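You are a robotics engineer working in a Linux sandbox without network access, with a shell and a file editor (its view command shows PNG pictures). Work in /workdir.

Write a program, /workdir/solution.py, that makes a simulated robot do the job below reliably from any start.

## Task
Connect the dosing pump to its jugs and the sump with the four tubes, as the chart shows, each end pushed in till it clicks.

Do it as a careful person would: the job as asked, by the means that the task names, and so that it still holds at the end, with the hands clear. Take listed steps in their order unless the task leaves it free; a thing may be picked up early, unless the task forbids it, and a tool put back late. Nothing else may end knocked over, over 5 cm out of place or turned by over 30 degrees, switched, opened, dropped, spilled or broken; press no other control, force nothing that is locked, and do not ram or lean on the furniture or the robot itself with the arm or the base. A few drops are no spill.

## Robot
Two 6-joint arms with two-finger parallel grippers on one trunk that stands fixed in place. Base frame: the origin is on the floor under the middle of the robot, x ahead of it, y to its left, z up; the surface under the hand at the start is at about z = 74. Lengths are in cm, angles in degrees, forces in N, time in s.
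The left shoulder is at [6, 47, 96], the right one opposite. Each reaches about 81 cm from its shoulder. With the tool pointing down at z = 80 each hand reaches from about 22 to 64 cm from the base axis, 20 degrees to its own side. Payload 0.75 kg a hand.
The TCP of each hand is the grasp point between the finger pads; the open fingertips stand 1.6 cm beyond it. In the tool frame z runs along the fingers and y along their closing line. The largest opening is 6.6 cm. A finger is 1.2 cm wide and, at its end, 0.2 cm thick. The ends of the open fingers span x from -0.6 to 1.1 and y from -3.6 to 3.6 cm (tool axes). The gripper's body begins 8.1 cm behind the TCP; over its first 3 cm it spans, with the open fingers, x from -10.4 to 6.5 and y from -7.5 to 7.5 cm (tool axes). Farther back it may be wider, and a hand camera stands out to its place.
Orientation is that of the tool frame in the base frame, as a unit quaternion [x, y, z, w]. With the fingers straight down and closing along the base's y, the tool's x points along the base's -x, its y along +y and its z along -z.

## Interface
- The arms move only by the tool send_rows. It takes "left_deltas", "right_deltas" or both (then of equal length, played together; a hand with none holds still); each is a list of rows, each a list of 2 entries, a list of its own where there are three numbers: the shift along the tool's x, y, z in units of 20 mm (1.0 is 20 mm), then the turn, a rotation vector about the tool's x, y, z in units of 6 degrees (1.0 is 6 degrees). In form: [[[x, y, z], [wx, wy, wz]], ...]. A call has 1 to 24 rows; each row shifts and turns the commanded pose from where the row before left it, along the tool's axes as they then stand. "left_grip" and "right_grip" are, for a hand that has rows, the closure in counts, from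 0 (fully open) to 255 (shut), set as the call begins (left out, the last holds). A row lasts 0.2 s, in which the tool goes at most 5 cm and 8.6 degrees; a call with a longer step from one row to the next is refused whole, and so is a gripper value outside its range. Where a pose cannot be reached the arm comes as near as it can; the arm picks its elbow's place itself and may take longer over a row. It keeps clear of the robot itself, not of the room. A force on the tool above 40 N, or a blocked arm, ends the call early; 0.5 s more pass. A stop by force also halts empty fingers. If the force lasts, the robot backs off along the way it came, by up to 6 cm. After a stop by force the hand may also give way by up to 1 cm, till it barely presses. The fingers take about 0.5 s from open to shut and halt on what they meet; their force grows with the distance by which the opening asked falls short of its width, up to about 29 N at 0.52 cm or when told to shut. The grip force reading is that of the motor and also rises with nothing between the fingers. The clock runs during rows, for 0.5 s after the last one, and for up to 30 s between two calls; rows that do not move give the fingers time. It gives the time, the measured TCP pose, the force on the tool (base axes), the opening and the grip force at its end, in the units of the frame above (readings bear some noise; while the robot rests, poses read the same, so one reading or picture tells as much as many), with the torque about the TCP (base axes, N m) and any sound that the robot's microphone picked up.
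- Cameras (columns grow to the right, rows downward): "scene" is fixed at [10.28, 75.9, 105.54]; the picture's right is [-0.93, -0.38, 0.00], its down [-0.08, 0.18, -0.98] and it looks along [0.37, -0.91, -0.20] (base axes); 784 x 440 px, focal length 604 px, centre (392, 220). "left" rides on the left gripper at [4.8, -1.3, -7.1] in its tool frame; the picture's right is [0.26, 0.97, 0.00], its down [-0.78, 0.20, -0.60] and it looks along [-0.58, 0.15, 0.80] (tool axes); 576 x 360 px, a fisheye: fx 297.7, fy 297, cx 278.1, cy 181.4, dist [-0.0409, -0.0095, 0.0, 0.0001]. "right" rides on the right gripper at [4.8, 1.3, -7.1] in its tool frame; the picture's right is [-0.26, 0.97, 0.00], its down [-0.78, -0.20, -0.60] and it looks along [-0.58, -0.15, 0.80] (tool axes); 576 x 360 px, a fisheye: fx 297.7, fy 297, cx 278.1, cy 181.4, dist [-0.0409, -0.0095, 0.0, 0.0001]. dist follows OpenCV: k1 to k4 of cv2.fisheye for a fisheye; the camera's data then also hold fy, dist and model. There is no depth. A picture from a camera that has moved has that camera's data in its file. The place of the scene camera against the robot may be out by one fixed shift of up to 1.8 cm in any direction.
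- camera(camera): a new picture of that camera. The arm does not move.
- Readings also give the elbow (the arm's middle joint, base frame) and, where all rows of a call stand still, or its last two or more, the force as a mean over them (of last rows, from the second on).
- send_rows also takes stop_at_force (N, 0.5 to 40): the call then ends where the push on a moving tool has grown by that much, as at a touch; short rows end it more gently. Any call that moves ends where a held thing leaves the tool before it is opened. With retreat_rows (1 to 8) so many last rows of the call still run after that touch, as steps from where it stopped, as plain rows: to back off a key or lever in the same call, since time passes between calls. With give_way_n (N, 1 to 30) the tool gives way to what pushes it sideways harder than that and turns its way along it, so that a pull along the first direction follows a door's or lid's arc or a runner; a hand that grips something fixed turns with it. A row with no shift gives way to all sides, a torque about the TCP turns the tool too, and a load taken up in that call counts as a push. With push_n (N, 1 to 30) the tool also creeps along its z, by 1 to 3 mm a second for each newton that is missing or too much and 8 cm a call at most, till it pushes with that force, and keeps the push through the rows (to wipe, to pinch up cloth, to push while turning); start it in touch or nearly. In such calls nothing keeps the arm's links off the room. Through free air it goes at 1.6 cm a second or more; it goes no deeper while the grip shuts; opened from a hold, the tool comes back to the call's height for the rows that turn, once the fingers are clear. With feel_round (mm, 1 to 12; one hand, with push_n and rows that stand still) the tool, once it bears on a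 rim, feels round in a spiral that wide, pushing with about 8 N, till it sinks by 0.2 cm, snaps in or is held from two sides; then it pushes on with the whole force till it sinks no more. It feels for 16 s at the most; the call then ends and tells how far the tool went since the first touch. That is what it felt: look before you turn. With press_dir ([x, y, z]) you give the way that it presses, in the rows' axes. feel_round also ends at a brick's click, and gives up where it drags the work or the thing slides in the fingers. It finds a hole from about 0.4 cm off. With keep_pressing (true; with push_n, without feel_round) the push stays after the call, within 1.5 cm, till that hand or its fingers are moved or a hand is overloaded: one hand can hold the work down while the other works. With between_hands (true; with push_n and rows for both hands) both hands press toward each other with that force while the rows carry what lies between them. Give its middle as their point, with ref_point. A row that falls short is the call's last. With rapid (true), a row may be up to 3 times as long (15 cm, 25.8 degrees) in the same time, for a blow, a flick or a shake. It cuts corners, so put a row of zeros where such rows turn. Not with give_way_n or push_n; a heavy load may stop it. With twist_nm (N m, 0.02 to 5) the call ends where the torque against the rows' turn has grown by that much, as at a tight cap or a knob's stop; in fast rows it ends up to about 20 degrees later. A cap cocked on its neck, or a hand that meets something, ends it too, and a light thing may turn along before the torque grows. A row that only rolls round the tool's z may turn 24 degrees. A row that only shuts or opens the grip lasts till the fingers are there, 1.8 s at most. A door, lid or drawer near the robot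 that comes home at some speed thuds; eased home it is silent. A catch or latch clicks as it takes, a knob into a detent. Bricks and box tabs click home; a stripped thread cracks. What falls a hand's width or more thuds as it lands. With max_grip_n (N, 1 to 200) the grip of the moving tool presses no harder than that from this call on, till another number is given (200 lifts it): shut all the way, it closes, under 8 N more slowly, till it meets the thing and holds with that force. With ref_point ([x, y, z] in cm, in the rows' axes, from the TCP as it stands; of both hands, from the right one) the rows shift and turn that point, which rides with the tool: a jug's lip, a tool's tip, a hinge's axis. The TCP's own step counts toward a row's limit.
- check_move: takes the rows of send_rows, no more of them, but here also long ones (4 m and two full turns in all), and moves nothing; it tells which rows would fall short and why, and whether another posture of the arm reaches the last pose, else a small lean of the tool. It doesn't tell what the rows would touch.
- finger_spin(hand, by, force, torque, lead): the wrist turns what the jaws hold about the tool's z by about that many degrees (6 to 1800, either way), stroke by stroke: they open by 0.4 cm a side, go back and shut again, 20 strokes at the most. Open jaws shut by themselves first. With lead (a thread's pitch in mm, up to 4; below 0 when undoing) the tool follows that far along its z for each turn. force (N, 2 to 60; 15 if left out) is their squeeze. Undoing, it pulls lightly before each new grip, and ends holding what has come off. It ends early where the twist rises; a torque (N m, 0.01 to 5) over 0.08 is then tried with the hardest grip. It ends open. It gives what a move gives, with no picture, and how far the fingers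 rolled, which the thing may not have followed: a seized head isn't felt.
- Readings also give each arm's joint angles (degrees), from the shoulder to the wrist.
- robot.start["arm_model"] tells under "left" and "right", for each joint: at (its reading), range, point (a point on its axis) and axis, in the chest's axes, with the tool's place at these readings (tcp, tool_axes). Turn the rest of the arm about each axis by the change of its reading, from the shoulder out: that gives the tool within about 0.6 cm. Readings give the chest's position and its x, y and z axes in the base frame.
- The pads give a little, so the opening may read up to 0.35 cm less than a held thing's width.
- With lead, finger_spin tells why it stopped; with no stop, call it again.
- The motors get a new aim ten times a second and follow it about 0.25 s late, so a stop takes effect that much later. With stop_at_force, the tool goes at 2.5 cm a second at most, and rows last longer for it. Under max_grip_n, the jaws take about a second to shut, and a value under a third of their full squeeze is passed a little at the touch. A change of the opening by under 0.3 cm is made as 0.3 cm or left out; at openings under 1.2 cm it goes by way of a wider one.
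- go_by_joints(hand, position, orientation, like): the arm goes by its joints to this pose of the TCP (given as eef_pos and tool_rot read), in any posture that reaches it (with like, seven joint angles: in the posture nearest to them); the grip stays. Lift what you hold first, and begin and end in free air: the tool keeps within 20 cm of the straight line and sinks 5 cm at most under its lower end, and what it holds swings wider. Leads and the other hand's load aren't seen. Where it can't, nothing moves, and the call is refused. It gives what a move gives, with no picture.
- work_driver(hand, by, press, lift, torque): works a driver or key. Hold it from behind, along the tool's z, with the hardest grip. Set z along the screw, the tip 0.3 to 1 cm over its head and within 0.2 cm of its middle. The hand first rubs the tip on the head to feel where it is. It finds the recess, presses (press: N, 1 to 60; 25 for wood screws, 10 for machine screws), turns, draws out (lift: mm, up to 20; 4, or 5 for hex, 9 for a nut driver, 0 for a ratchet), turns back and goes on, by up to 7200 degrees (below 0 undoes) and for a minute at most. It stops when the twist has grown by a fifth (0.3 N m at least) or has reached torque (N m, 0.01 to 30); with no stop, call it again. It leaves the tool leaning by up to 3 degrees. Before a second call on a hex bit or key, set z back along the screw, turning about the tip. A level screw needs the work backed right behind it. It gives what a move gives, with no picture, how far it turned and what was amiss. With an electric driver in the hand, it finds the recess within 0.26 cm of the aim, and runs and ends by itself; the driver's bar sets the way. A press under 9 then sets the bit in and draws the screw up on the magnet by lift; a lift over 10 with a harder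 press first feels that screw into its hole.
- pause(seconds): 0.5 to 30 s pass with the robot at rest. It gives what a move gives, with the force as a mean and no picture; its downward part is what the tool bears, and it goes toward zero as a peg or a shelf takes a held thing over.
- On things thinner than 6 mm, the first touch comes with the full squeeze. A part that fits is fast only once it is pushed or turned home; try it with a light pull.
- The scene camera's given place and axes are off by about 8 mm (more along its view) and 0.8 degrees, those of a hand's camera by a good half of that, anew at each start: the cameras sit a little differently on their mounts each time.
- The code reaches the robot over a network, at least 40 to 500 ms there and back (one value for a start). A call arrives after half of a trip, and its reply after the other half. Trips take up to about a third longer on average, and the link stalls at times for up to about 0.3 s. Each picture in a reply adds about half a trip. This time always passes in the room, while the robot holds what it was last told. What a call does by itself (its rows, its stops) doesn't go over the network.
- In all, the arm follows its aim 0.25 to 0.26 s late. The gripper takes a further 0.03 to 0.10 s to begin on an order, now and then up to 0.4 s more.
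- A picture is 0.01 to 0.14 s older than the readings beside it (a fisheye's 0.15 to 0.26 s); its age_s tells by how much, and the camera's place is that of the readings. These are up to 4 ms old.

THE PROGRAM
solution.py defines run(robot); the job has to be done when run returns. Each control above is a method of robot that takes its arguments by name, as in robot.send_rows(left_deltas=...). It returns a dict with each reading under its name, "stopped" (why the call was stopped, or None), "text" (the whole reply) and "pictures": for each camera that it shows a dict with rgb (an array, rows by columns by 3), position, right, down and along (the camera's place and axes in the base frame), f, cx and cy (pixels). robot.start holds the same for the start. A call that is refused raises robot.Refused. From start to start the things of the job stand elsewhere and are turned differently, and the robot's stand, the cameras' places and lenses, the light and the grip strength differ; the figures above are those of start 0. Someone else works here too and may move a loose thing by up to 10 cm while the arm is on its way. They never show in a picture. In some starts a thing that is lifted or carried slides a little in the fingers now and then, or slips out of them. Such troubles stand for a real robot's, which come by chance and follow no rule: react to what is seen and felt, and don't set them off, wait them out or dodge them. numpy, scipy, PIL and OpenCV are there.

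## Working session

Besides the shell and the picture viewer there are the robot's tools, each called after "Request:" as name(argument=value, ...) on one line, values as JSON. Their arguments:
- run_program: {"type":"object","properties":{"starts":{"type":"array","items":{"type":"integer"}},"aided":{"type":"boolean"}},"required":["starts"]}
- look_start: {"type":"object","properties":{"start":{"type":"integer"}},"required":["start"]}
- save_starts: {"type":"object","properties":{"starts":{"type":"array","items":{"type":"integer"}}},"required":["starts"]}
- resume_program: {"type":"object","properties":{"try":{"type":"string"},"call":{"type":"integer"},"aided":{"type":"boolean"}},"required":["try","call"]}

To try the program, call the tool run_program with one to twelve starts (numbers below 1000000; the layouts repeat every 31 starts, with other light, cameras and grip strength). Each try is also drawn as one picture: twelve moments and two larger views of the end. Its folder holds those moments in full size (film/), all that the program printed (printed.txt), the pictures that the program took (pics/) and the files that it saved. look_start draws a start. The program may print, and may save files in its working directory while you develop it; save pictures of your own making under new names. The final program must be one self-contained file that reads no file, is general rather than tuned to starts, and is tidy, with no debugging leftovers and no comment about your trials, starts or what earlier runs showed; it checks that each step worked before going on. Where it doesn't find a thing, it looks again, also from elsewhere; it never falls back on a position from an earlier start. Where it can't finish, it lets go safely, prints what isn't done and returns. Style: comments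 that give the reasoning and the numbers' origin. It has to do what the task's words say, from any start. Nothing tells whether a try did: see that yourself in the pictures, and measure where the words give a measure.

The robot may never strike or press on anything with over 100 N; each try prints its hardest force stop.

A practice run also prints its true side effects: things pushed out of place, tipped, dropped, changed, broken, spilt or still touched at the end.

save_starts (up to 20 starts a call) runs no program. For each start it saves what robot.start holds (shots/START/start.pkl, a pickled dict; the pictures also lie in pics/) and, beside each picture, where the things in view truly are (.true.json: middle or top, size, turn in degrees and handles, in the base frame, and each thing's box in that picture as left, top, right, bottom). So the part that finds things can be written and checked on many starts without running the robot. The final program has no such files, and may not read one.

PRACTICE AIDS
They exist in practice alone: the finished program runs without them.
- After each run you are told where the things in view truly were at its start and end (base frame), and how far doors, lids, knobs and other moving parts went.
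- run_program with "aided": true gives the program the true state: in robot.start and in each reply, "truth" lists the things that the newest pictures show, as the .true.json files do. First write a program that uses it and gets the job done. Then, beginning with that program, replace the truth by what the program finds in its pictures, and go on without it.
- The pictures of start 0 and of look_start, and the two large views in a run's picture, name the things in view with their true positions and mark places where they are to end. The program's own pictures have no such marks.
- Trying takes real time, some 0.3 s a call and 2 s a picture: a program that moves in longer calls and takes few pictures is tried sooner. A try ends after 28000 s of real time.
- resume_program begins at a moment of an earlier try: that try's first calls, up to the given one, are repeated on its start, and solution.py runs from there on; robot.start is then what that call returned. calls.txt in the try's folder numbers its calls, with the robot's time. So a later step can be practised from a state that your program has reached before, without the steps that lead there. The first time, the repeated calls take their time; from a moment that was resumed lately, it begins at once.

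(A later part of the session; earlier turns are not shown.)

```bash
cd /workdir; cat src/p1_arm.py; sed -n 268,278p src/p5_job.py
```

```text
import copy

import cv2
import numpy as np
from scipy.spatial.transform import Rotation

# ---------------------------------------------------------------------------------------
# Geometry and kinematics (cm and radians)
# ---------------------------------------------------------------------------------------

UP = np.array([0.0, 0.0, 1.0])
ORIGIN = np.zeros(3)
TABLE = 74.0
SIDE = {"left": 1, "right": -1}
SHOULDER = {"left": np.array([6.0, 47.0, 96.0]), "right": np.array([6.0, -47.0, 96.0])}

# Link sizes and joint ranges as robot.start["arm_model"] gives them. The third of the
# seven joint readings is a locked joint and is left out.
UPPER_ARM = np.array([5.955, 0.0, 30.0])
FOREARM = 30.0
HAND = 19.975
JOINT_MIN = np.radians([-175, -104, 2, -175, -105, -175])
JOINT_MAX = np.radians([175, 70, 178, 175, 126, 175])
FINGERS_DOWN = np.diag([-1.0, 1.0, -1.0])


def unit(v):
    return v / np.linalg.norm(v, axis=-1, keepdims=True)


def ramp(x, low, high):
    """0 below low, 1 above high, linear between."""
    return np.clip((x - low) / (high - low), 0, 1)


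def wrap(angle):
    return (angle + np.pi) % (2 * np.pi) - np.pi


def rot_x(a):
    c, s = np.cos(a), np.sin(a)
    return np.array([[1, 0, 0], [0, c, -s], [0, s, c]])


def rot_y(a):
    c, s = np.cos(a), np.sin(a)
    return np.array([[c, 0, s], [0, 1, 0], [-s, 0, c]])


def rot_z(a):
    c, s = np.cos(a), np.sin(a)
    return np.array([[c, -s, 0], [s, c, 0], [0, 0, 1]])


def turn(vector):
    """The rotation matrix of a rotation vector."""
    return cv2.Rodrigues(np.asarray(vector, float))[0]


def turn_vector(matrix):
    return Rotation.from_matrix(matrix).as_rotvec()


def heading(degrees):
    """The level direction that many degrees to the left of straight ahead."""
    return rot_z(np.radians(degrees))[:, 0]


def bearing(v):
    return np.degrees(np.arctan2(v[1], v[0]))


def forward(hand, q):
    """TCP position and tool axes at the joint angles q."""
    upper = rot_z(q[0]) @ rot_y(q[1])
    fore = upper @ rot_y(q[2])
    tool = fore @ rot_z(q[3]) @ rot_y(q[4]) @ rot_z(q[5])
    return SHOULDER[hand] + upper @ UPPER_ARM + fore[:, 2] * FOREARM + tool[:, 2] * HAND, tool


def inverse(hand, position, axes):
    """Joint angles for a pose, or None. The elbow is up and the wrist always bent the same
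    way, so that no move has to pass through the straight, singular wrist."""
    wrist = position - HAND * axes[:, 2] - SHOULDER[hand]
    upper = np.linalg.norm(UPPER_ARM)
    crank = np.arctan2(UPPER_ARM[0], UPPER_ARM[2])
    cosine = (wrist @ wrist - upper ** 2 - FOREARM ** 2) / (2 * upper * FOREARM)
    if abs(cosine) > 1:
        return None
    bend = np.arccos(cosine)
    waist = np.arctan2(wrist[1], wrist[0])
    shoulder = (np.arctan2(np.hypot(wrist[0], wrist[1]), wrist[2]) - crank
                - np.arctan2(FOREARM * np.sin(bend), upper + FOREARM * cosine))
    elbow = bend + crank
    m = (rot_z(waist) @ rot_y(shoulder + elbow)).T @ axes
    return np.array([waist, shoulder, elbow, np.arctan2(m[1, 2], m[0, 2]),
                     np.arccos(np.clip(m[2, 2], -1, 1)), np.arctan2(m[2, 1], -m[2, 0])])


def jacobian(hand, q, point=ORIGIN):
    """How a point of the tool shifts (cm) and the tool turns for each radian of each joint."""
    upper = rot_z(q[0]) @ rot_y(q[1])
    fore = upper @ rot_y(q[2])
    position, tool = forward(hand, q)
    elbow = SHOULDER[hand] + upper @ UPPER_ARM
    wrist = position - HAND * tool[:, 2]
    axes = np.array([UP, upper[:, 1], upper[:, 1], fore[:, 2], (fore @ rot_z(q[3]))[:, 1], tool[:, 2]])
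    pivots = np.array([SHOULDER[hand], SHOULDER[hand], elbow, wrist, wrist, wrist])
    return np.vstack([np.cross(axes, position + tool @ point - pivots).T, axes.T])


def joint_margin(q):
    """Degrees left to the nearest joint stop, the stretched elbow or the straight wrist."""
    if q is None:
        return -180.0
    room = [*(q - JOINT_MIN), *(JOINT_MAX - q), q[2] - np.radians(22), q[4] - np.radians(8)]
    return np.degrees(min(room))


# ---------------------------------------------------------------------------------------
# One arm
# ---------------------------------------------------------------------------------------

# Friction lets each joint rest anywhere in a band round its aim. These are the bands' widths,
# where they lie under the arm's own weight, and the joints' stiffness (N m per radian), as
# the joint and force readings show them.
BAND = np.radians([0.55, 1.15, 0.9, 0.35, 0.25, 0.8])
BAND_MIDDLE = np.radians([0.0, -0.5, -0.3, 0.0, -0.3, 0.0])
STIFFNESS = np.array([90.0, 215.0, 180.0, 50.0, 100.0, 10.0])


class Trouble(Exception):
    """A step did not work; the message says which."""


class Arm:
    """Moves one arm in true coordinates, allowing for its calibration and its friction."""

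    def __init__(self, robot, hand):
        self.robot, self.hand, self.side = robot, hand, SIDE[hand]
        # Joint offsets (6), the camera's shift (3) and turn (3) on its mount, the stand's shift (3).
        self.errors = np.zeros(15)
        self.band_middle = BAND_MIDDLE.copy()
        self.heard = ""
        self.read(robot.start)
        self.take_measured_as_command()

    def read(self, reply):
        """Joint readings come in steps of 0.1 degrees, the TCP in steps of 0.1 mm: fuse them."""
        hand = self.hand
        self.read_position = np.array(reply[hand + "_eef_pos"])
        self.read_axes = Rotation.from_quat(reply[hand + "_tool_rot"]).as_matrix()
        q = np.radians(reply[hand + "_joint angles"])[[0, 1, 3, 4, 5, 6]]
        q *= [-self.side, 1, 1, -self.side, 1, -self.side]
        position, axes = forward(hand, q)
        miss = np.r_[self.read_position - position, turn_vector(self.read_axes @ axes.T)]
        weight = np.repeat([1 / 0.005, 1 / 0.0007], 3)
        system = np.vstack([jacobian(hand, q) * weight[:, None], np.eye(6) / 0.0005])
        self.q = q + np.linalg.lstsq(system, np.r_[miss * weight, np.zeros(6)], rcond=None)[0]
        self.opening = reply[hand + "_grip_width"]
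        self.force = np.array(reply[hand + "_wrist_force"])

    def take_measured_as_command(self):
        self.command = self.q.copy()
        self.command_position, self.command_axes = self.read_position, self.read_axes

    def pose(self, point=ORIGIN, q=None):
        """Where a point of the tool truly is, and the tool's true axes."""
        position, axes = forward(self.hand, (self.q if q is None else q) + self.errors[:6])
        return position + self.errors[12:] + axes @ point, axes

    def joints_for(self, position, axes, point=ORIGIN):
        """The joint readings at which that point of the tool truly has this pose, or None."""
        q = inverse(self.hand, position - axes @ point - self.errors[12:], axes)
        return None if q is None else q - self.errors[:6]

    def send(self, poses, grip=None, free=True, **options):
        """Plays commanded poses as rows. In free air, the joints that moved show one edge of
        their friction band, which keeps the estimate of the band up to date."""
        before = self.q
        if grip is not None:
            options[self.hand + "_grip"] = int(np.clip(255 * (1 - grip / 6.6), 0, 255))
        for first in range(0, len(poses), 24):
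            rows = []
            for position, axes in poses[first:first + 24]:
                # The robot takes shifts in steps of 0.1 mm, so the rest is carried over.
                shift = np.round(self.command_axes.T @ (position - self.command_position), 2)
                spin = np.degrees(turn_vector(self.command_axes.T @ axes))
                rows.append([(shift / 2).tolist(), (spin / 6).tolist()])
                self.command_position = self.command_position + self.command_axes @ shift
                self.command_axes = axes
            try:
                reply = self.robot.send_rows(**{self.hand + "_deltas": rows}, **options)
            except self.robot.Refused as refusal:
                self.take_measured_as_command()
                raise Trouble(f"a move of the {self.hand} arm was refused: {refusal}")
            self.read(reply)
            self.heard += " ".join(line for line in reply["text"].splitlines() if "heard" in line)
            if reply["stopped"] or "out of reach" in reply["text"]:
                self.take_measured_as_command()
                raise Trouble(f"the {self.hand} arm stopped: {reply['stopped'] or 'out of reach'}")
        self.command = inverse(self.hand, self.command_position, self.command_axes)
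        if free:
            lead, moved = self.command - self.q, self.q - before
            trust = np.select([abs(moved) > 0.02, abs(moved) > 0.002], [1.0, 0.6])
            middle = self.band_middle + trust * (lead - np.sign(moved) * BAND / 2 - self.band_middle)
            self.band_middle = np.clip(middle, lead - BAND / 2 - 0.001, lead + BAND / 2 + 0.001)

    def follow(self, commands, step=3.6, rest=1, **options):
        """Goes through a list of joint aims in rows of at most step cm and 7.5 degrees."""
        poses, last = [], self.command
        for command in commands:
            count = 1
            while True:
                part = [forward(self.hand, last + (command - last) * t) for t in np.linspace(0, 1, count + 1)]
                if all(np.linalg.norm(b[0] - a[0]) <= step and np.trace(a[1].T @ b[1]) > 1 + 2 * np.cos(0.13)
                       for a, b in zip(part, part[1:])) and abs(command - last).max() < 0.2 * count:
                    break
                count += 1
            poses += part[1:]
            last = command
        self.send(poses + poses[-1:] * rest, **options)

    def aim_for(self, q, sense):
        """The aim at which the joints, going in this sense, come to rest at q."""
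        return q + self.band_middle + np.clip(sense / 0.003, -1, 1) * BAND / 2

    def route(self, start, goal, point, lift=0.0):
        """Joint angles from start to goal that keep a point of the tool on a straight line (or
        on an arch, lift high), while the wrist turns the way its joints allow."""
        (a, _), (b, _) = self.pose(point, start), self.pose(point, goal)
        count = int(max(np.linalg.norm(b - a) / 3.0, abs(goal - start).max() / 0.12)) + 1
        path = []
        for t in np.linspace(0, 1, count + 1)[1:]:
            q = start + (goal - start) * t
            target = a + (b - a) * t + UP * lift * np.sin(np.pi * t)
            for _ in range(4):
                # Damped steps of the three large joints stay smooth near the end of the reach.
                j = jacobian(self.hand, q, point)[:3, :3]
                q[:3] += np.linalg.solve(j.T @ j + 9 * np.eye(3), j.T @ (target - self.pose(point, q)[0]))
            q[2] = max(q[2], min(start[2], goal[2], np.radians(22)))
            path.append(q)
        return path

    def travel(self, path, **options):
        previous = path[-2] if len(path) > 1 else self.q
        aims = [q + self.band_middle for q in path[:-1]] + [self.aim_for(path[-1], path[-1] - previous)]
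        self.follow(aims, **options)

    def move(self, position, axes, point=ORIGIN, lift=0.0, **options):
        goal = self.joints_for(position, axes, point)
        if joint_margin(goal) < 0:
            raise Trouble(f"the {self.hand} arm cannot reach {np.round(position)}")
        self.travel(self.route(self.q, goal, point, lift), **options)

    def nudge(self, target, point, step=0.6, rest=1, **options):
        """A fine move of a point of the tool. Any change of the commanded orientation stirs the
        wrist by some tenths of a degree, so only the position is commanded, and chosen such
        that the joints, with their friction bands, end with the point on the target."""
        wrist_jacobian = jacobian(self.hand, self.q, np.array([0, 0, -HAND]))[:3, :3]
        wanted, expected, best = self.q.copy(), self.q, None
        for damping in (1, 1, 1, 0.5, 0.5, 0.5, 0.5, 0.5):
            wanted[:3] += damping * np.linalg.solve(wrist_jacobian, target - self.pose(point, expected)[0])
            sense = (wanted - self.q) / 0.0006
            aim = wanted + self.band_middle + np.where(abs(sense) > 1, np.sign(sense), 0.6 * sense) * BAND / 2
            position, axes = forward(self.hand, aim)
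            position = position + (self.command_axes - axes)[:, 2] * HAND
            aim = inverse(self.hand, position, self.command_axes) - self.band_middle
            expected = np.clip(self.q, aim - BAND / 2, aim + BAND / 2)
            miss = np.linalg.norm((target - self.pose(point, expected)[0]) * [1, 1, 0.5])
            if best is None or miss < best[0]:
                best = miss, position
        way = best[1] - self.command_position
        count = int(np.linalg.norm(way) / step) + 1
        poses = [(self.command_position + way * (i + 1) / count, self.command_axes) for i in range(count)]
        self.send(poses + poses[-1:] * rest, **options)

    def press(self, position, axes, point, force):
        """Holds a pose and pushes with a force (N, mostly down). The arm is far softer one way than
        another, so each joint is wound up by its own share of the load; a plain move
        downward would push sideways nearly as hard as down."""
        q = self.joints_for(position, axes, point)
        sense = self.joints_for(position - UP, axes, point) - q
        torque = jacobian(self.hand, q, point)[:3].T @ force / 100
        self.follow([self.aim_for(q, sense) + torque / STIFFNESS], step=0.4, rest=3, free=False)

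    def relax(self, **options):
        """Takes the load off by aiming at where the joints are."""
        self.follow([self.q + self.band_middle], step=0.8, free=False, **options)

    def set_grip(self, opening):
        self.send([(self.command_position, self.command_axes)] * 4, grip=opening, free=False)

    def load(self, point):
        """The force (N) that the joints exert at a point of the tool beyond their friction."""
        lead = self.command - self.q - self.band_middle
        torque = (lead - np.clip(lead, -BAND / 2, BAND / 2)) * STIFFNESS
        return np.linalg.lstsq(jacobian(self.hand, self.q, point)[:3].T / 100, torque, rcond=None)[0]


def grasp_axes(along, across, lean):
    """Tool axes for holding a plug whose pin points `along`: the fingers point `across` it,
    leaning by `lean` degrees toward the pin, which lies on the camera's side."""
    c, s = np.cos(np.radians(lean)), np.sin(np.radians(lean))
    x, z = along * c - across * s, along * s + across * c
    return np.column_stack([x, np.cross(z, x), z])


        if not options:
            raise Trouble("there is no room to lay the plug down")
        _, laid, grasp = min(options, key=lambda option: option[0])
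        note("lay down", laid.centre, laid.axis, grasp)  # DEBUG
        axes = pick_axes(laid, *grasp)
        self.go(arm, arm.joints_for(laid.centre + UP * 3, axes, held.centre), held.centre, step=2)
        arm.move(laid.centre + UP * 0.5, axes, held.centre, step=1)
        self.let_go(arm)
        return laid.centre

    # ---- putting a plug into a port ----
```

```bash
cd /workdir; cat src/p4_room.py; cat tools/dbg.py; cat tools/notes.py; cat tools/trk2.py; cat tools/ov.py; cat tools/build.py
```

```text
from p3_map import *  # PART
from dbg import note  # DEBUG

# ---------------------------------------------------------------------------------------
# The things on the table, and how near the hand comes to them
# ---------------------------------------------------------------------------------------


class Port:
    def __init__(self, thing, label, colour, offset):
        self.thing, self.colour, self.offset = thing, colour, np.array([*offset, 0.0])
        self.name = f"{thing.name} {label}".strip()
        self.taken = self.clicked = False

    @property
    def centre(self):
        return self.thing.position + rot_z(self.thing.yaw) @ self.offset


class Thing:
    """A jug, the pump or the sump. Its frame is level with its ports, x pointing to its back;
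    boxes are (x from, x to, y from, y to, top) in that frame."""

    def __init__(self, name, kind, top, boxes, ports):
        self.name, self.kind, self.top, self.boxes = name, kind, top, boxes
        self.ports = [Port(self, *port) for port in ports]
        self.position, self.yaw = None, 0.0

    def locate(self, marks):
        """Lays the pattern of the free ports over the rings found. True if it is there."""
        free = [port for port in self.ports if not port.taken]
        rings = [m for m in marks if m.kind == self.kind and len(m.sightings) > 1]
        pairs = [(port.offset, m.centre, len(m.sightings)) for port in free for m in rings if m.colour == port.colour]
        best = 0, None
        for offset, centre, _ in pairs:
            yaws = [np.radians(bearing(c - centre) - bearing(o - offset)) for o, c, _ in pairs if o is not offset]
            for yaw in [self.yaw] + [wrap(y) for y in yaws if abs(wrap(y)) < 1]:
                fits = [p for p in pairs if np.linalg.norm(rot_z(yaw) @ (p[0] - offset) + centre - p[1]) < 0.5]
                score = len(fits) + sum(p[2] for p in fits) / 1000
                if len(fits) >= min(len(free), 3) and score > best[0]:
                    best = score, fits
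        if best[1] is None:
            return False
        offsets, centres = (np.array([fit[i] for fit in best[1]]) for i in (0, 1))
        if len(offsets) > 1:
            a, b = offsets - offsets.mean(0), centres - centres.mean(0)
            self.yaw = np.arctan2(np.cross(a, b)[:, 2].sum(), (a * b).sum())
        self.position = centres.mean(0) - rot_z(self.yaw) @ offsets.mean(0)
        if self.kind == "jug":
            self.turn_to_lid([view for m in rings if m.colour == free[0].colour for view, _ in m.sightings])
        return True

    def turn_to_lid(self, views):
        """One ring does not show how a jug is turned, but the sides of its coloured lid do."""
        port, yaws = self.ports[0], np.radians(np.arange(-40, 41, 2))
        centre = port.centre
        inside, outside = (np.array([[x, y * sign, 0] for x in np.arange(-5, 5.1, 0.5) for sign in (1, -1)])
                           - port.offset for y in (3.9, 4.6))
        contrast = [sum(sign * sample(view.coloured[port.colour], view.project(centre + side @ rot_z(yaw).T)).sum()
                        for view in views for sign, side in ((1, inside), (-1, outside))) for yaw in yaws]
        self.yaw = yaws[np.argmax(np.convolve(contrast, np.ones(3), "same"))]
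        self.position = centre - rot_z(self.yaw) @ port.offset


def box_distance(points, box):
    outside = np.column_stack([np.maximum(box[0] - points[:, 0], points[:, 0] - box[1]),
                               np.maximum(box[2] - points[:, 1], points[:, 1] - box[3]), points[:, 2] - box[4]])
    return np.linalg.norm(np.maximum(outside, 0), axis=1) + np.minimum(outside.max(1), 0)


def rod_distance(points, start, end):
    share = np.clip((points - start) @ (end - start) / np.sum((end - start) ** 2), 0, 1)
    return np.linalg.norm(points - start - share[:, None] * (end - start), axis=1)


def hand_outline(side, opening):
    """Points over the hand's surface in the tool frame: the tapered fingers, their rail, the
    fisheye camera, the second camera opposite it, and the round body up to the wrist."""
    points = []
    for z in (1.65, 1.1, 0.5, 0, -0.8, -1.7, -2.7, -3.8, -5, -6.3):
        low, high, thick = (np.interp(z, (-5, 0, 1.65), sizes)
                            for sizes in ((-3.1, -0.9, -0.1), (2.7, 1.1, 0.6), (2.7, 0.8, 0.2)))
        points += [(x, sign * (opening / 2 + y), z) for x in np.linspace(low, high, 3)
                   for y in (0, thick) for sign in (1, -1)]
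    points += [(x, y, z) for x in (-3.5, 2.3) for y in np.linspace(-7.5, 7.5, 9) for z in (-7.5, -10.5)]
    points += [(5.2 + x, y - 1.5 * side, z - 8.3) for x in (-1.3, 1.3) for y in (-1.3, 1.3) for z in (-1.3, 1.3)]
    points += [(x, y, z) for x, z in ((-11.4, -11.4), (-10.4, -9.2), (-8, -10), (-6, -11), (-8, -13.7))
               for y in (-2.1, 0, 2.1)]
    points += [(4 * np.cos(a), 4 * np.sin(a), z) for a in np.arange(8) * np.pi / 4 for z in (-13, -17, -21, -24)]
    return np.array(points)


class Room:
    def __init__(self):
        jug = [(-5.5, 5.5, -4.25, 4.25, 0.0), (0.5, 4.8, -2.0, 2.0, 1.3)]
        self.calcium = Thing("calcium jug", "jug", JUG_TOP, jug, [("", "red", (-3.0, 0))])
        self.buffer = Thing("buffer jug", "jug", JUG_TOP, jug, [("", "blue", (-3.0, 0))])
        self.pump = Thing("pump", "pump", PUMP_TOP, [(-5.2, 5.2, -9.5, 9.5, 0.1)],
                          [("A in", "red", (-3.6, 6.9)), ("A out", "red", (-3.6, 2.7)),
                           ("B in", "blue", (-3.6, -2.7)), ("B out", "blue", (-3.6, -6.9))])
        self.sump = Thing("sump", "sump", SUMP_TOP, [(-6.1, 6.1, -10, 10, 0.05)],
                          [("A", "red", (-4.5, 5.2)), ("B", "blue", (-4.5, -1.2))])
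        self.things = [self.calcium, self.buffer, self.pump, self.sump]
        # The robot's own front; the chart is added once the pump, which it stands behind, is found.
        self.walls = [(-30, 12, -40, 40, 125)]
        self.plugs = []
        # Extra distance to keep, after the hand has met something where there seemed to be room.
        self.caution = 0.0

    def distance(self, points, skip=None, table=True, loose=True):
        """How far the nearest of these points is from everything but the plug to skip."""
        found = [box_distance(points, wall) for wall in self.walls]
        if table:
            found.append(points[:, 2] - TABLE)
        for thing in self.things:
            if thing.position is not None:
                local = (points - thing.position) @ rot_z(thing.yaw)
                found += [box_distance(local, box) for box in thing.boxes]
                # A seated plug stands 3.3 cm high, and its tube goes on upward for a while.
                found += [rod_distance(points, port.centre, port.centre + 6 * UP) - BODY_RADIUS
                          for port in thing.ports if port.taken and port is not skip]
        return min(np.min(found), self.plug_distance(points, skip) if loose else np.inf)

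    def plug_distance(self, points, skip=None):
        return min((rod_distance(points, plug.at(-0.3), plug.at(1.3)).min() - BODY_RADIUS
                    for plug in self.plugs if plug is not skip), default=np.inf)

    def tube_distance(self, points):
        """A loose tube lies doubled up, running some 17 cm straight back from both its plugs."""
        return min((rod_distance(points, plug.at(-17), plug.at(PIN_TIP)).min() for plug in self.plugs), default=np.inf)

    def clearance(self, arm, q, outline, **options):
        position, axes = arm.pose(ORIGIN, q)
        return self.distance(position + outline @ axes.T, **options)


# The fingers hold a plug by the middle of its body, near their tips, so that they stay off the
# table when taking it and off the port when it is home.
GRIP_POINT = np.array([0.02, 0.0, 1.0])
GRIP_ALONG = 0.45
HELD_WIDTH, SEATED_DEPTH = 1.38, 0.9


def pick_axes(plug, lean, roll):
    downward = unit(-UP + plug.axis * plug.axis[2])
    return grasp_axes(plug.axis, turn(plug.axis * np.radians(roll)) @ downward, lean)


def ideal_hold(colour, lean):
    """The plug in the tool frame, if it is taken exactly as meant."""
    axis = np.array([np.cos(np.radians(lean)), 0, np.sin(np.radians(lean))])
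    return Plug(colour, GRIP_POINT - GRIP_ALONG * axis, axis)


def upright_axes(held, azimuth):
    """Tool axes at which the held plug points straight down and the fingers to that azimuth."""
    across, level = unit(UP - held.axis * held.axis[2]), heading(azimuth)
    return (np.column_stack([-UP, level, np.cross(-UP, level)])
            @ np.array([held.axis, across, np.cross(held.axis, across)]))


def shortfall(value, good, least):
    """A cost: 0 from a good value up, 1 at the least that will do, endless below."""
    return np.inf if value < least else max(0, (good - value) / (good - least)) ** 2


class Hold:
    """How a plug lies in the fingers, in the tool frame, kept up to date from the pictures."""

    def __init__(self, arm, expected, view):
        self.arm, self.plug, self.views, self.edges = arm, expected, [], None
        self.update(view)

    @property
    def tip(self):
        return self.plug.at(PIN_TIP)

    def band_edges(self, view):
        """Where the band's edges are, in pixels from the model's. They show even in deep
        shadow, and any slide or swing of the plug moves them."""
        found = []
        for image, points, tangents, outward in plug_edges(view, self.plug)[:2]:
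            offset, steepness = find_edges(image, view.project(points), view.normals(points, tangents, outward)[0], 5)
            found.append(np.where(steepness > 1.5, offset, 99)[1:-1])
        return np.array(found)

    def update(self, view):
        """The first fit, against the plain table, is the best: it stays while the plug does."""
        if abs(self.arm.opening - HELD_WIDTH) > 0.3:
            raise Trouble("the plug is not in the fingers")
        view = view.in_tool_frame()
        if self.edges is not None:
            change = abs(np.median(self.band_edges(view) - self.edges, axis=1)).max()
            note("hold change", change)  # DEBUG
            if change > 1.0:
                self.views = []
            elif not self.views:
                return
        first = self.edges is None
        self.views.append(view)
        # It may slide along the pads and swing between them, but hardly toward either.
        fits = [fit_plug(self.views, self.plug, np.array([0, 1.0, 0]), (0.5, 0.4, 0.08, 10, 2), reaches)
                for reaches in ((5, 3, 2, 1.5, 1.5), (16, 12, 8, 5, 3, 2, 1.5, 1.5))]
        self.plug = fits[1] if fits[1].score > fits[0].score + 0.05 else fits[0]
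        note("held", self.plug.centre, self.plug.axis, [f.score for f in fits], plug=self.plug.moved(*self.arm.pose()))  # DEBUG
        if self.plug.score < 0.4:
            raise Trouble("the plug lies askew in the fingers")
        self.edges = self.band_edges(view)
        if first:
            self.views = []


def pick_options(room, arm, plug, leans):
    """Ways to take a plug as (cost, lean, roll, opening), best first."""
    options = []
    for lean in leans:
        for roll in (0, 10, -10, 20, -20, 35, -35):
            axes, place = pick_axes(plug, lean, roll), plug.at(GRIP_ALONG)
            q, above = (arm.joints_for(place + UP * h, axes, GRIP_POINT) for h in (0, 8))
            reach = shortfall(min(joint_margin(q), joint_margin(above)), 15, 2)
            if reach == np.inf or abs(q - above).max() > 1:
                continue
            for opening in (3.2, 2.3):
                outline = hand_outline(arm.side, opening)
                points = place + (outline - GRIP_POINT) @ axes.T
                # Fingertips that would meet the table can take the plug a little higher instead.
                low = shortfall(points[:, 2].min() - TABLE, 0.15, -0.15)
                rest = shortfall(points[outline[:, 2] < -4, 2].min() - TABLE, 1.5, 0.6)
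                # Another loose plug may be brushed aside by a fingertip, if there is no better way.
                swept = np.vstack([points + UP * h for h in (0, 1, 4)])
                fingers = np.tile(outline[:, 2] > -4, 3)
                near = (shortfall(room.distance(swept[fingers], table=False, loose=False), 1.0, 0.15)
                        + shortfall(room.distance(swept[~fingers], table=False, loose=False) - room.caution, 1.8, 0.7))
                cost = (reach + low + rest + 2 * near + 6 * shortfall(room.plug_distance(swept, plug), 0.6, -0.4)
                        + (roll / 30) ** 2 + 0.4 * (3.2 - opening))
                if cost < np.inf:
                    options.append((cost, lean, roll, opening))
    return sorted(options)


def insert_options(room, arm, held, port, toward):
    """Ways to put a held plug into a port as (cost, azimuth), best first. The tube leads off
    toward a point, and should not have to pass back over the hand."""
    options, tip = [], held.at(PIN_TIP)
    outline = hand_outline(arm.side, 2.6)
    fingers = outline[:, 2] > -3
    for azimuth in range(-130, 131, 10):
        axes = upright_axes(held, azimuth)
        place = port.centre - UP * SEATED_DEPTH
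        q, above = (arm.joints_for(place + UP * h, axes, tip) for h in (0, 7))
        reach = shortfall(min(joint_margin(q), joint_margin(above)), 20, 3)
        if reach == np.inf or abs(q - above).max() > 1:
            continue
        points = place + (outline - tip) @ axes.T
        cost = (reach + shortfall(room.distance(points[fingers], skip=port), 0.5, 0.0)
                + 2 * shortfall(room.distance(points[~fingers], skip=port), 2.0, 0.4))
        if toward is not None:
            cost += 2 * max(0, 0.5 - heading(azimuth) @ unit((toward - port.centre) * [1, 1, 0])) ** 2
        if cost < np.inf:
            options.append((cost, azimuth))
    return sorted(options)
import numpy as np,pickle,traceback,time,cv2
np.set_printoptions(precision=2,suppress=True,linewidth=220)
REC=None;F=None;NOTES=[]
def fmt(x):
    if isinstance(x,(float,np.floating)): return '%.2f'%x
    if isinstance(x,(list,tuple)): return '('+' '.join(map(fmt,x))+')'
    if isinstance(x,np.ndarray): return '['+' '.join('%.2f'%v for v in x.ravel())+']'
    return str(x)
def truth():
    for n,k,r in REC.log[::-1]:
        if r.get('truth'): return r['truth']
    return []
def note(*a,plug=None,port=None):
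    if REC is None: return
    s='%d %s'%(len(REC.log)-1,' '.join(map(fmt,a)))
    if plug is not None:
        P=[np.array(t['centre']) for t in truth() if 'plug' in t['name']]
        if P: c=plug.at(.6);s+=' err'+fmt(c-min(P,key=lambda p:np.linalg.norm(p-c)))
    NOTES.append((len(REC.log)-1,a,None if plug is None else (plug.colour,plug.centre,plug.axis)))
    F.write(s+'\n');F.flush()
class Rec:
    def __init__(s,robot):
        s.robot=robot;s.start=robot.start;s.Refused=robot.Refused;s.log=[('start',{},dict(robot.start))]
    def __getattr__(s,name):
        def f(**k):
            r=getattr(s.robot,name)(**k);s.log.append((name,k,dict(r)));return r
        return f
def harness(M,robot):
    global REC,F
    REC=Rec(robot);F=open('notes.txt','w');jobs=[];init=M.Job.__init__
    def new(self,r): jobs.append(self);init(self,r)
    M.Job.__init__=new
    t=time.time();M.print=lambda s:note('P:',s.replace('(the readings are from after the stop); the commanded pose is now the measured one','').replace('the force on the tool passed its limit','F'))
    try: M.run(REC)
    except Exception as e:
        note('EXC',traceback.format_exc());print('EXC',len(REC.log),repr(e)[:200])
    finally:
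        j=jobs[0]
        pickle.dump(REC.log,open('log.pkl','wb'))
        pickle.dump(dict(errors={a.hand:a.errors for a in j.arms},notes=NOTES,things=[(t.position,t.yaw) for t in j.room.things]),open('state.pkl','wb'))
        print('calls',len(REC.log),'taken',sum(p.clicked for t in j.room.things for p in t.ports),'t %.0f cpu %.0f'%(time.time()-t,time.process_time()))
"""notes.py RUNGLOB [from to]: compact notes; with a range, everything"""
import sys,glob,re
full=len(sys.argv)>2
for d in sorted(sum((glob.glob(f'/workdir/runs/{g}*') for g in sys.argv[1].split(',')),[])):
  lo=int(sys.argv[2]) if full else 0;hi=int(sys.argv[3]) if full else 9999
  print('\n##',d.split('/')[-1],end='');pr=[]
  for l in open(d+'/notes.txt'):
    w=l.split()
    if not w or not w[0].isdigit():
        if l.strip(): print('\n   ',l.rstrip()[:150],end='')
        continue
    if not lo<=int(w[0])<=hi: continue
    m=re.findall(r'-?\d+\.\d+',l)
    if w[1]=='press': pr.append('%s:%s%s'%(w[2],m[2].replace('-0',''),'!' if 'snap' in l else ''));continue
    if pr: print(' <'+(' '.join(pr) if full else ' '.join(pr[-2:] if '!' in pr[-1] else pr[-3:]))+'>',end='');pr=[]
    if full: print('\n'+re.sub(r'(?<![0-9])0\.','.',l.strip()[:190]),end='');continue
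    if w[1]=='way':
        f=list(map(float,m));import math
        print('\n%s %s %s c%.1f (%.0f,%.0f) h%.0f dip%.0f %s%s'%(w[0],' '.join(w[2:w.index(next(x for x in w if x[0]=='('))]),'L' if 'left' in l else 'R',f[0],f[1],f[2],math.degrees(math.atan2(f[5],f[4])),-math.degrees(math.asin(f[6])),re.search(r'\((-?\d+ -?\d+) ',l).group(1),'' if 'True' in l else ' DETOUR'),end='')
    elif w[1]=='insert': print(' n'+w[-1],end='')
    elif w[1]=='at' and w[2:4]!=['0.03','0']: print(' @'+w[2],w[3],end='')
    elif w[1]=='hang': dd=m[3]
    elif w[1]=='held': print(' held%s'%max(m[6:8])[1:],end='')
    elif w[1]=='shoulder': print(' SHOULDER',end='')
    elif w[1]=='lay': print(' lay(%s,%s)'%(m[0][:-3],m[1][:-3]),end='')
    elif w[1] in('P:','EXC'): print('\n  ',l.strip()[:150],end='')
    if w[1]=='insert' and 'dd' in dir() and dd: print(' d'+dd[:-3],end='');dd=None
print()
from off import *
d=glob.glob(f'/workdir/runs/{sys.argv[1]}*')[0];L=pickle.load(open(d+'/log.pkl','rb'));col=sys.argv[2];last=None
S={tuple(t['centre']) for t in L[int(sys.argv[3])-8][2]['truth']}
for i in range(int(sys.argv[3]),int(sys.argv[4])+1):
    T=L[i][2].get('truth') or []
    P=[t['centre'] for t in T if t['name']==col+' tube plug' and tuple(t['centre']) not in S];U=[(t['centre'],t['top_z']) for t in T if t['name']==col+' dosing tube' and tuple(t['centre']) not in S]
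    key=str(np.round(np.array(P)/1.5))
    if key!=last: print(i,sorted(P,key=lambda p:-p[2]),U)
    last=key
"""ov.py RUN calls cols scale [crop]: hand pictures at these call numbers, with the noted plug fit"""
from off import *
import p2_see as M,cv2
from mont import mont
def loadc(run,M):
    A,C,V,T=load(run,M);S=pickle.load(open(glob.glob(f'/workdir/runs/{run}*')[0]+'/state.pkl','rb'))
    for h in A: A[h].errors=S['errors'][h]
    for v in V: v.place()
    return A,C,{v.call:v for v in V},S
def draw(v,plugs,k,crop):
    x0,y0,x1,y1=crop;im=cv2.resize(v.rgb[y0:y1,x0:x1,::-1],None,fx=k,fy=k,interpolation=cv2.INTER_CUBIC)
    for p in plugs:
        for e in M.plug_edges(v,p):
            for u in (v.project(e[1])-[x0,y0]+.5)*k: cv2.circle(im,(int(u[0]),int(u[1])),1,(0,255,0),-1)
    cv2.putText(im,str(v.call),(30,14),0,.5,(0,255,255),1);return im
if __name__=='__main__':
    A,C,V,S=loadc(sys.argv[1],M);k=float(sys.argv[4]);crop=eval(sys.argv[5]) if len(sys.argv)>5 else (0,0,576,360)
    cs=eval(sys.argv[2])
    mont([draw(V[c],[M.Plug(*n[2]) for n in S['notes'] if n[0]==c and n[2]],k,crop) for c in cs if c in V],'/workdir/v/a.png',int(sys.argv[3]),1)
import re
parts=[open(f'/workdir/src/{p}.py').read() for p in ('p1_arm','p2_see','p3_map','p4_room','p5_job')]
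s='\n\n'.join('\n'.join(l for l in p.splitlines() if '# PART' not in l and '# DEBUG' not in l).strip()+'\n' for p in parts)
assert 'note(' not in s
open('/workdir/final.py','w').write(s);compile(s,'final','exec');print(len(s.splitlines()),'lines')
```

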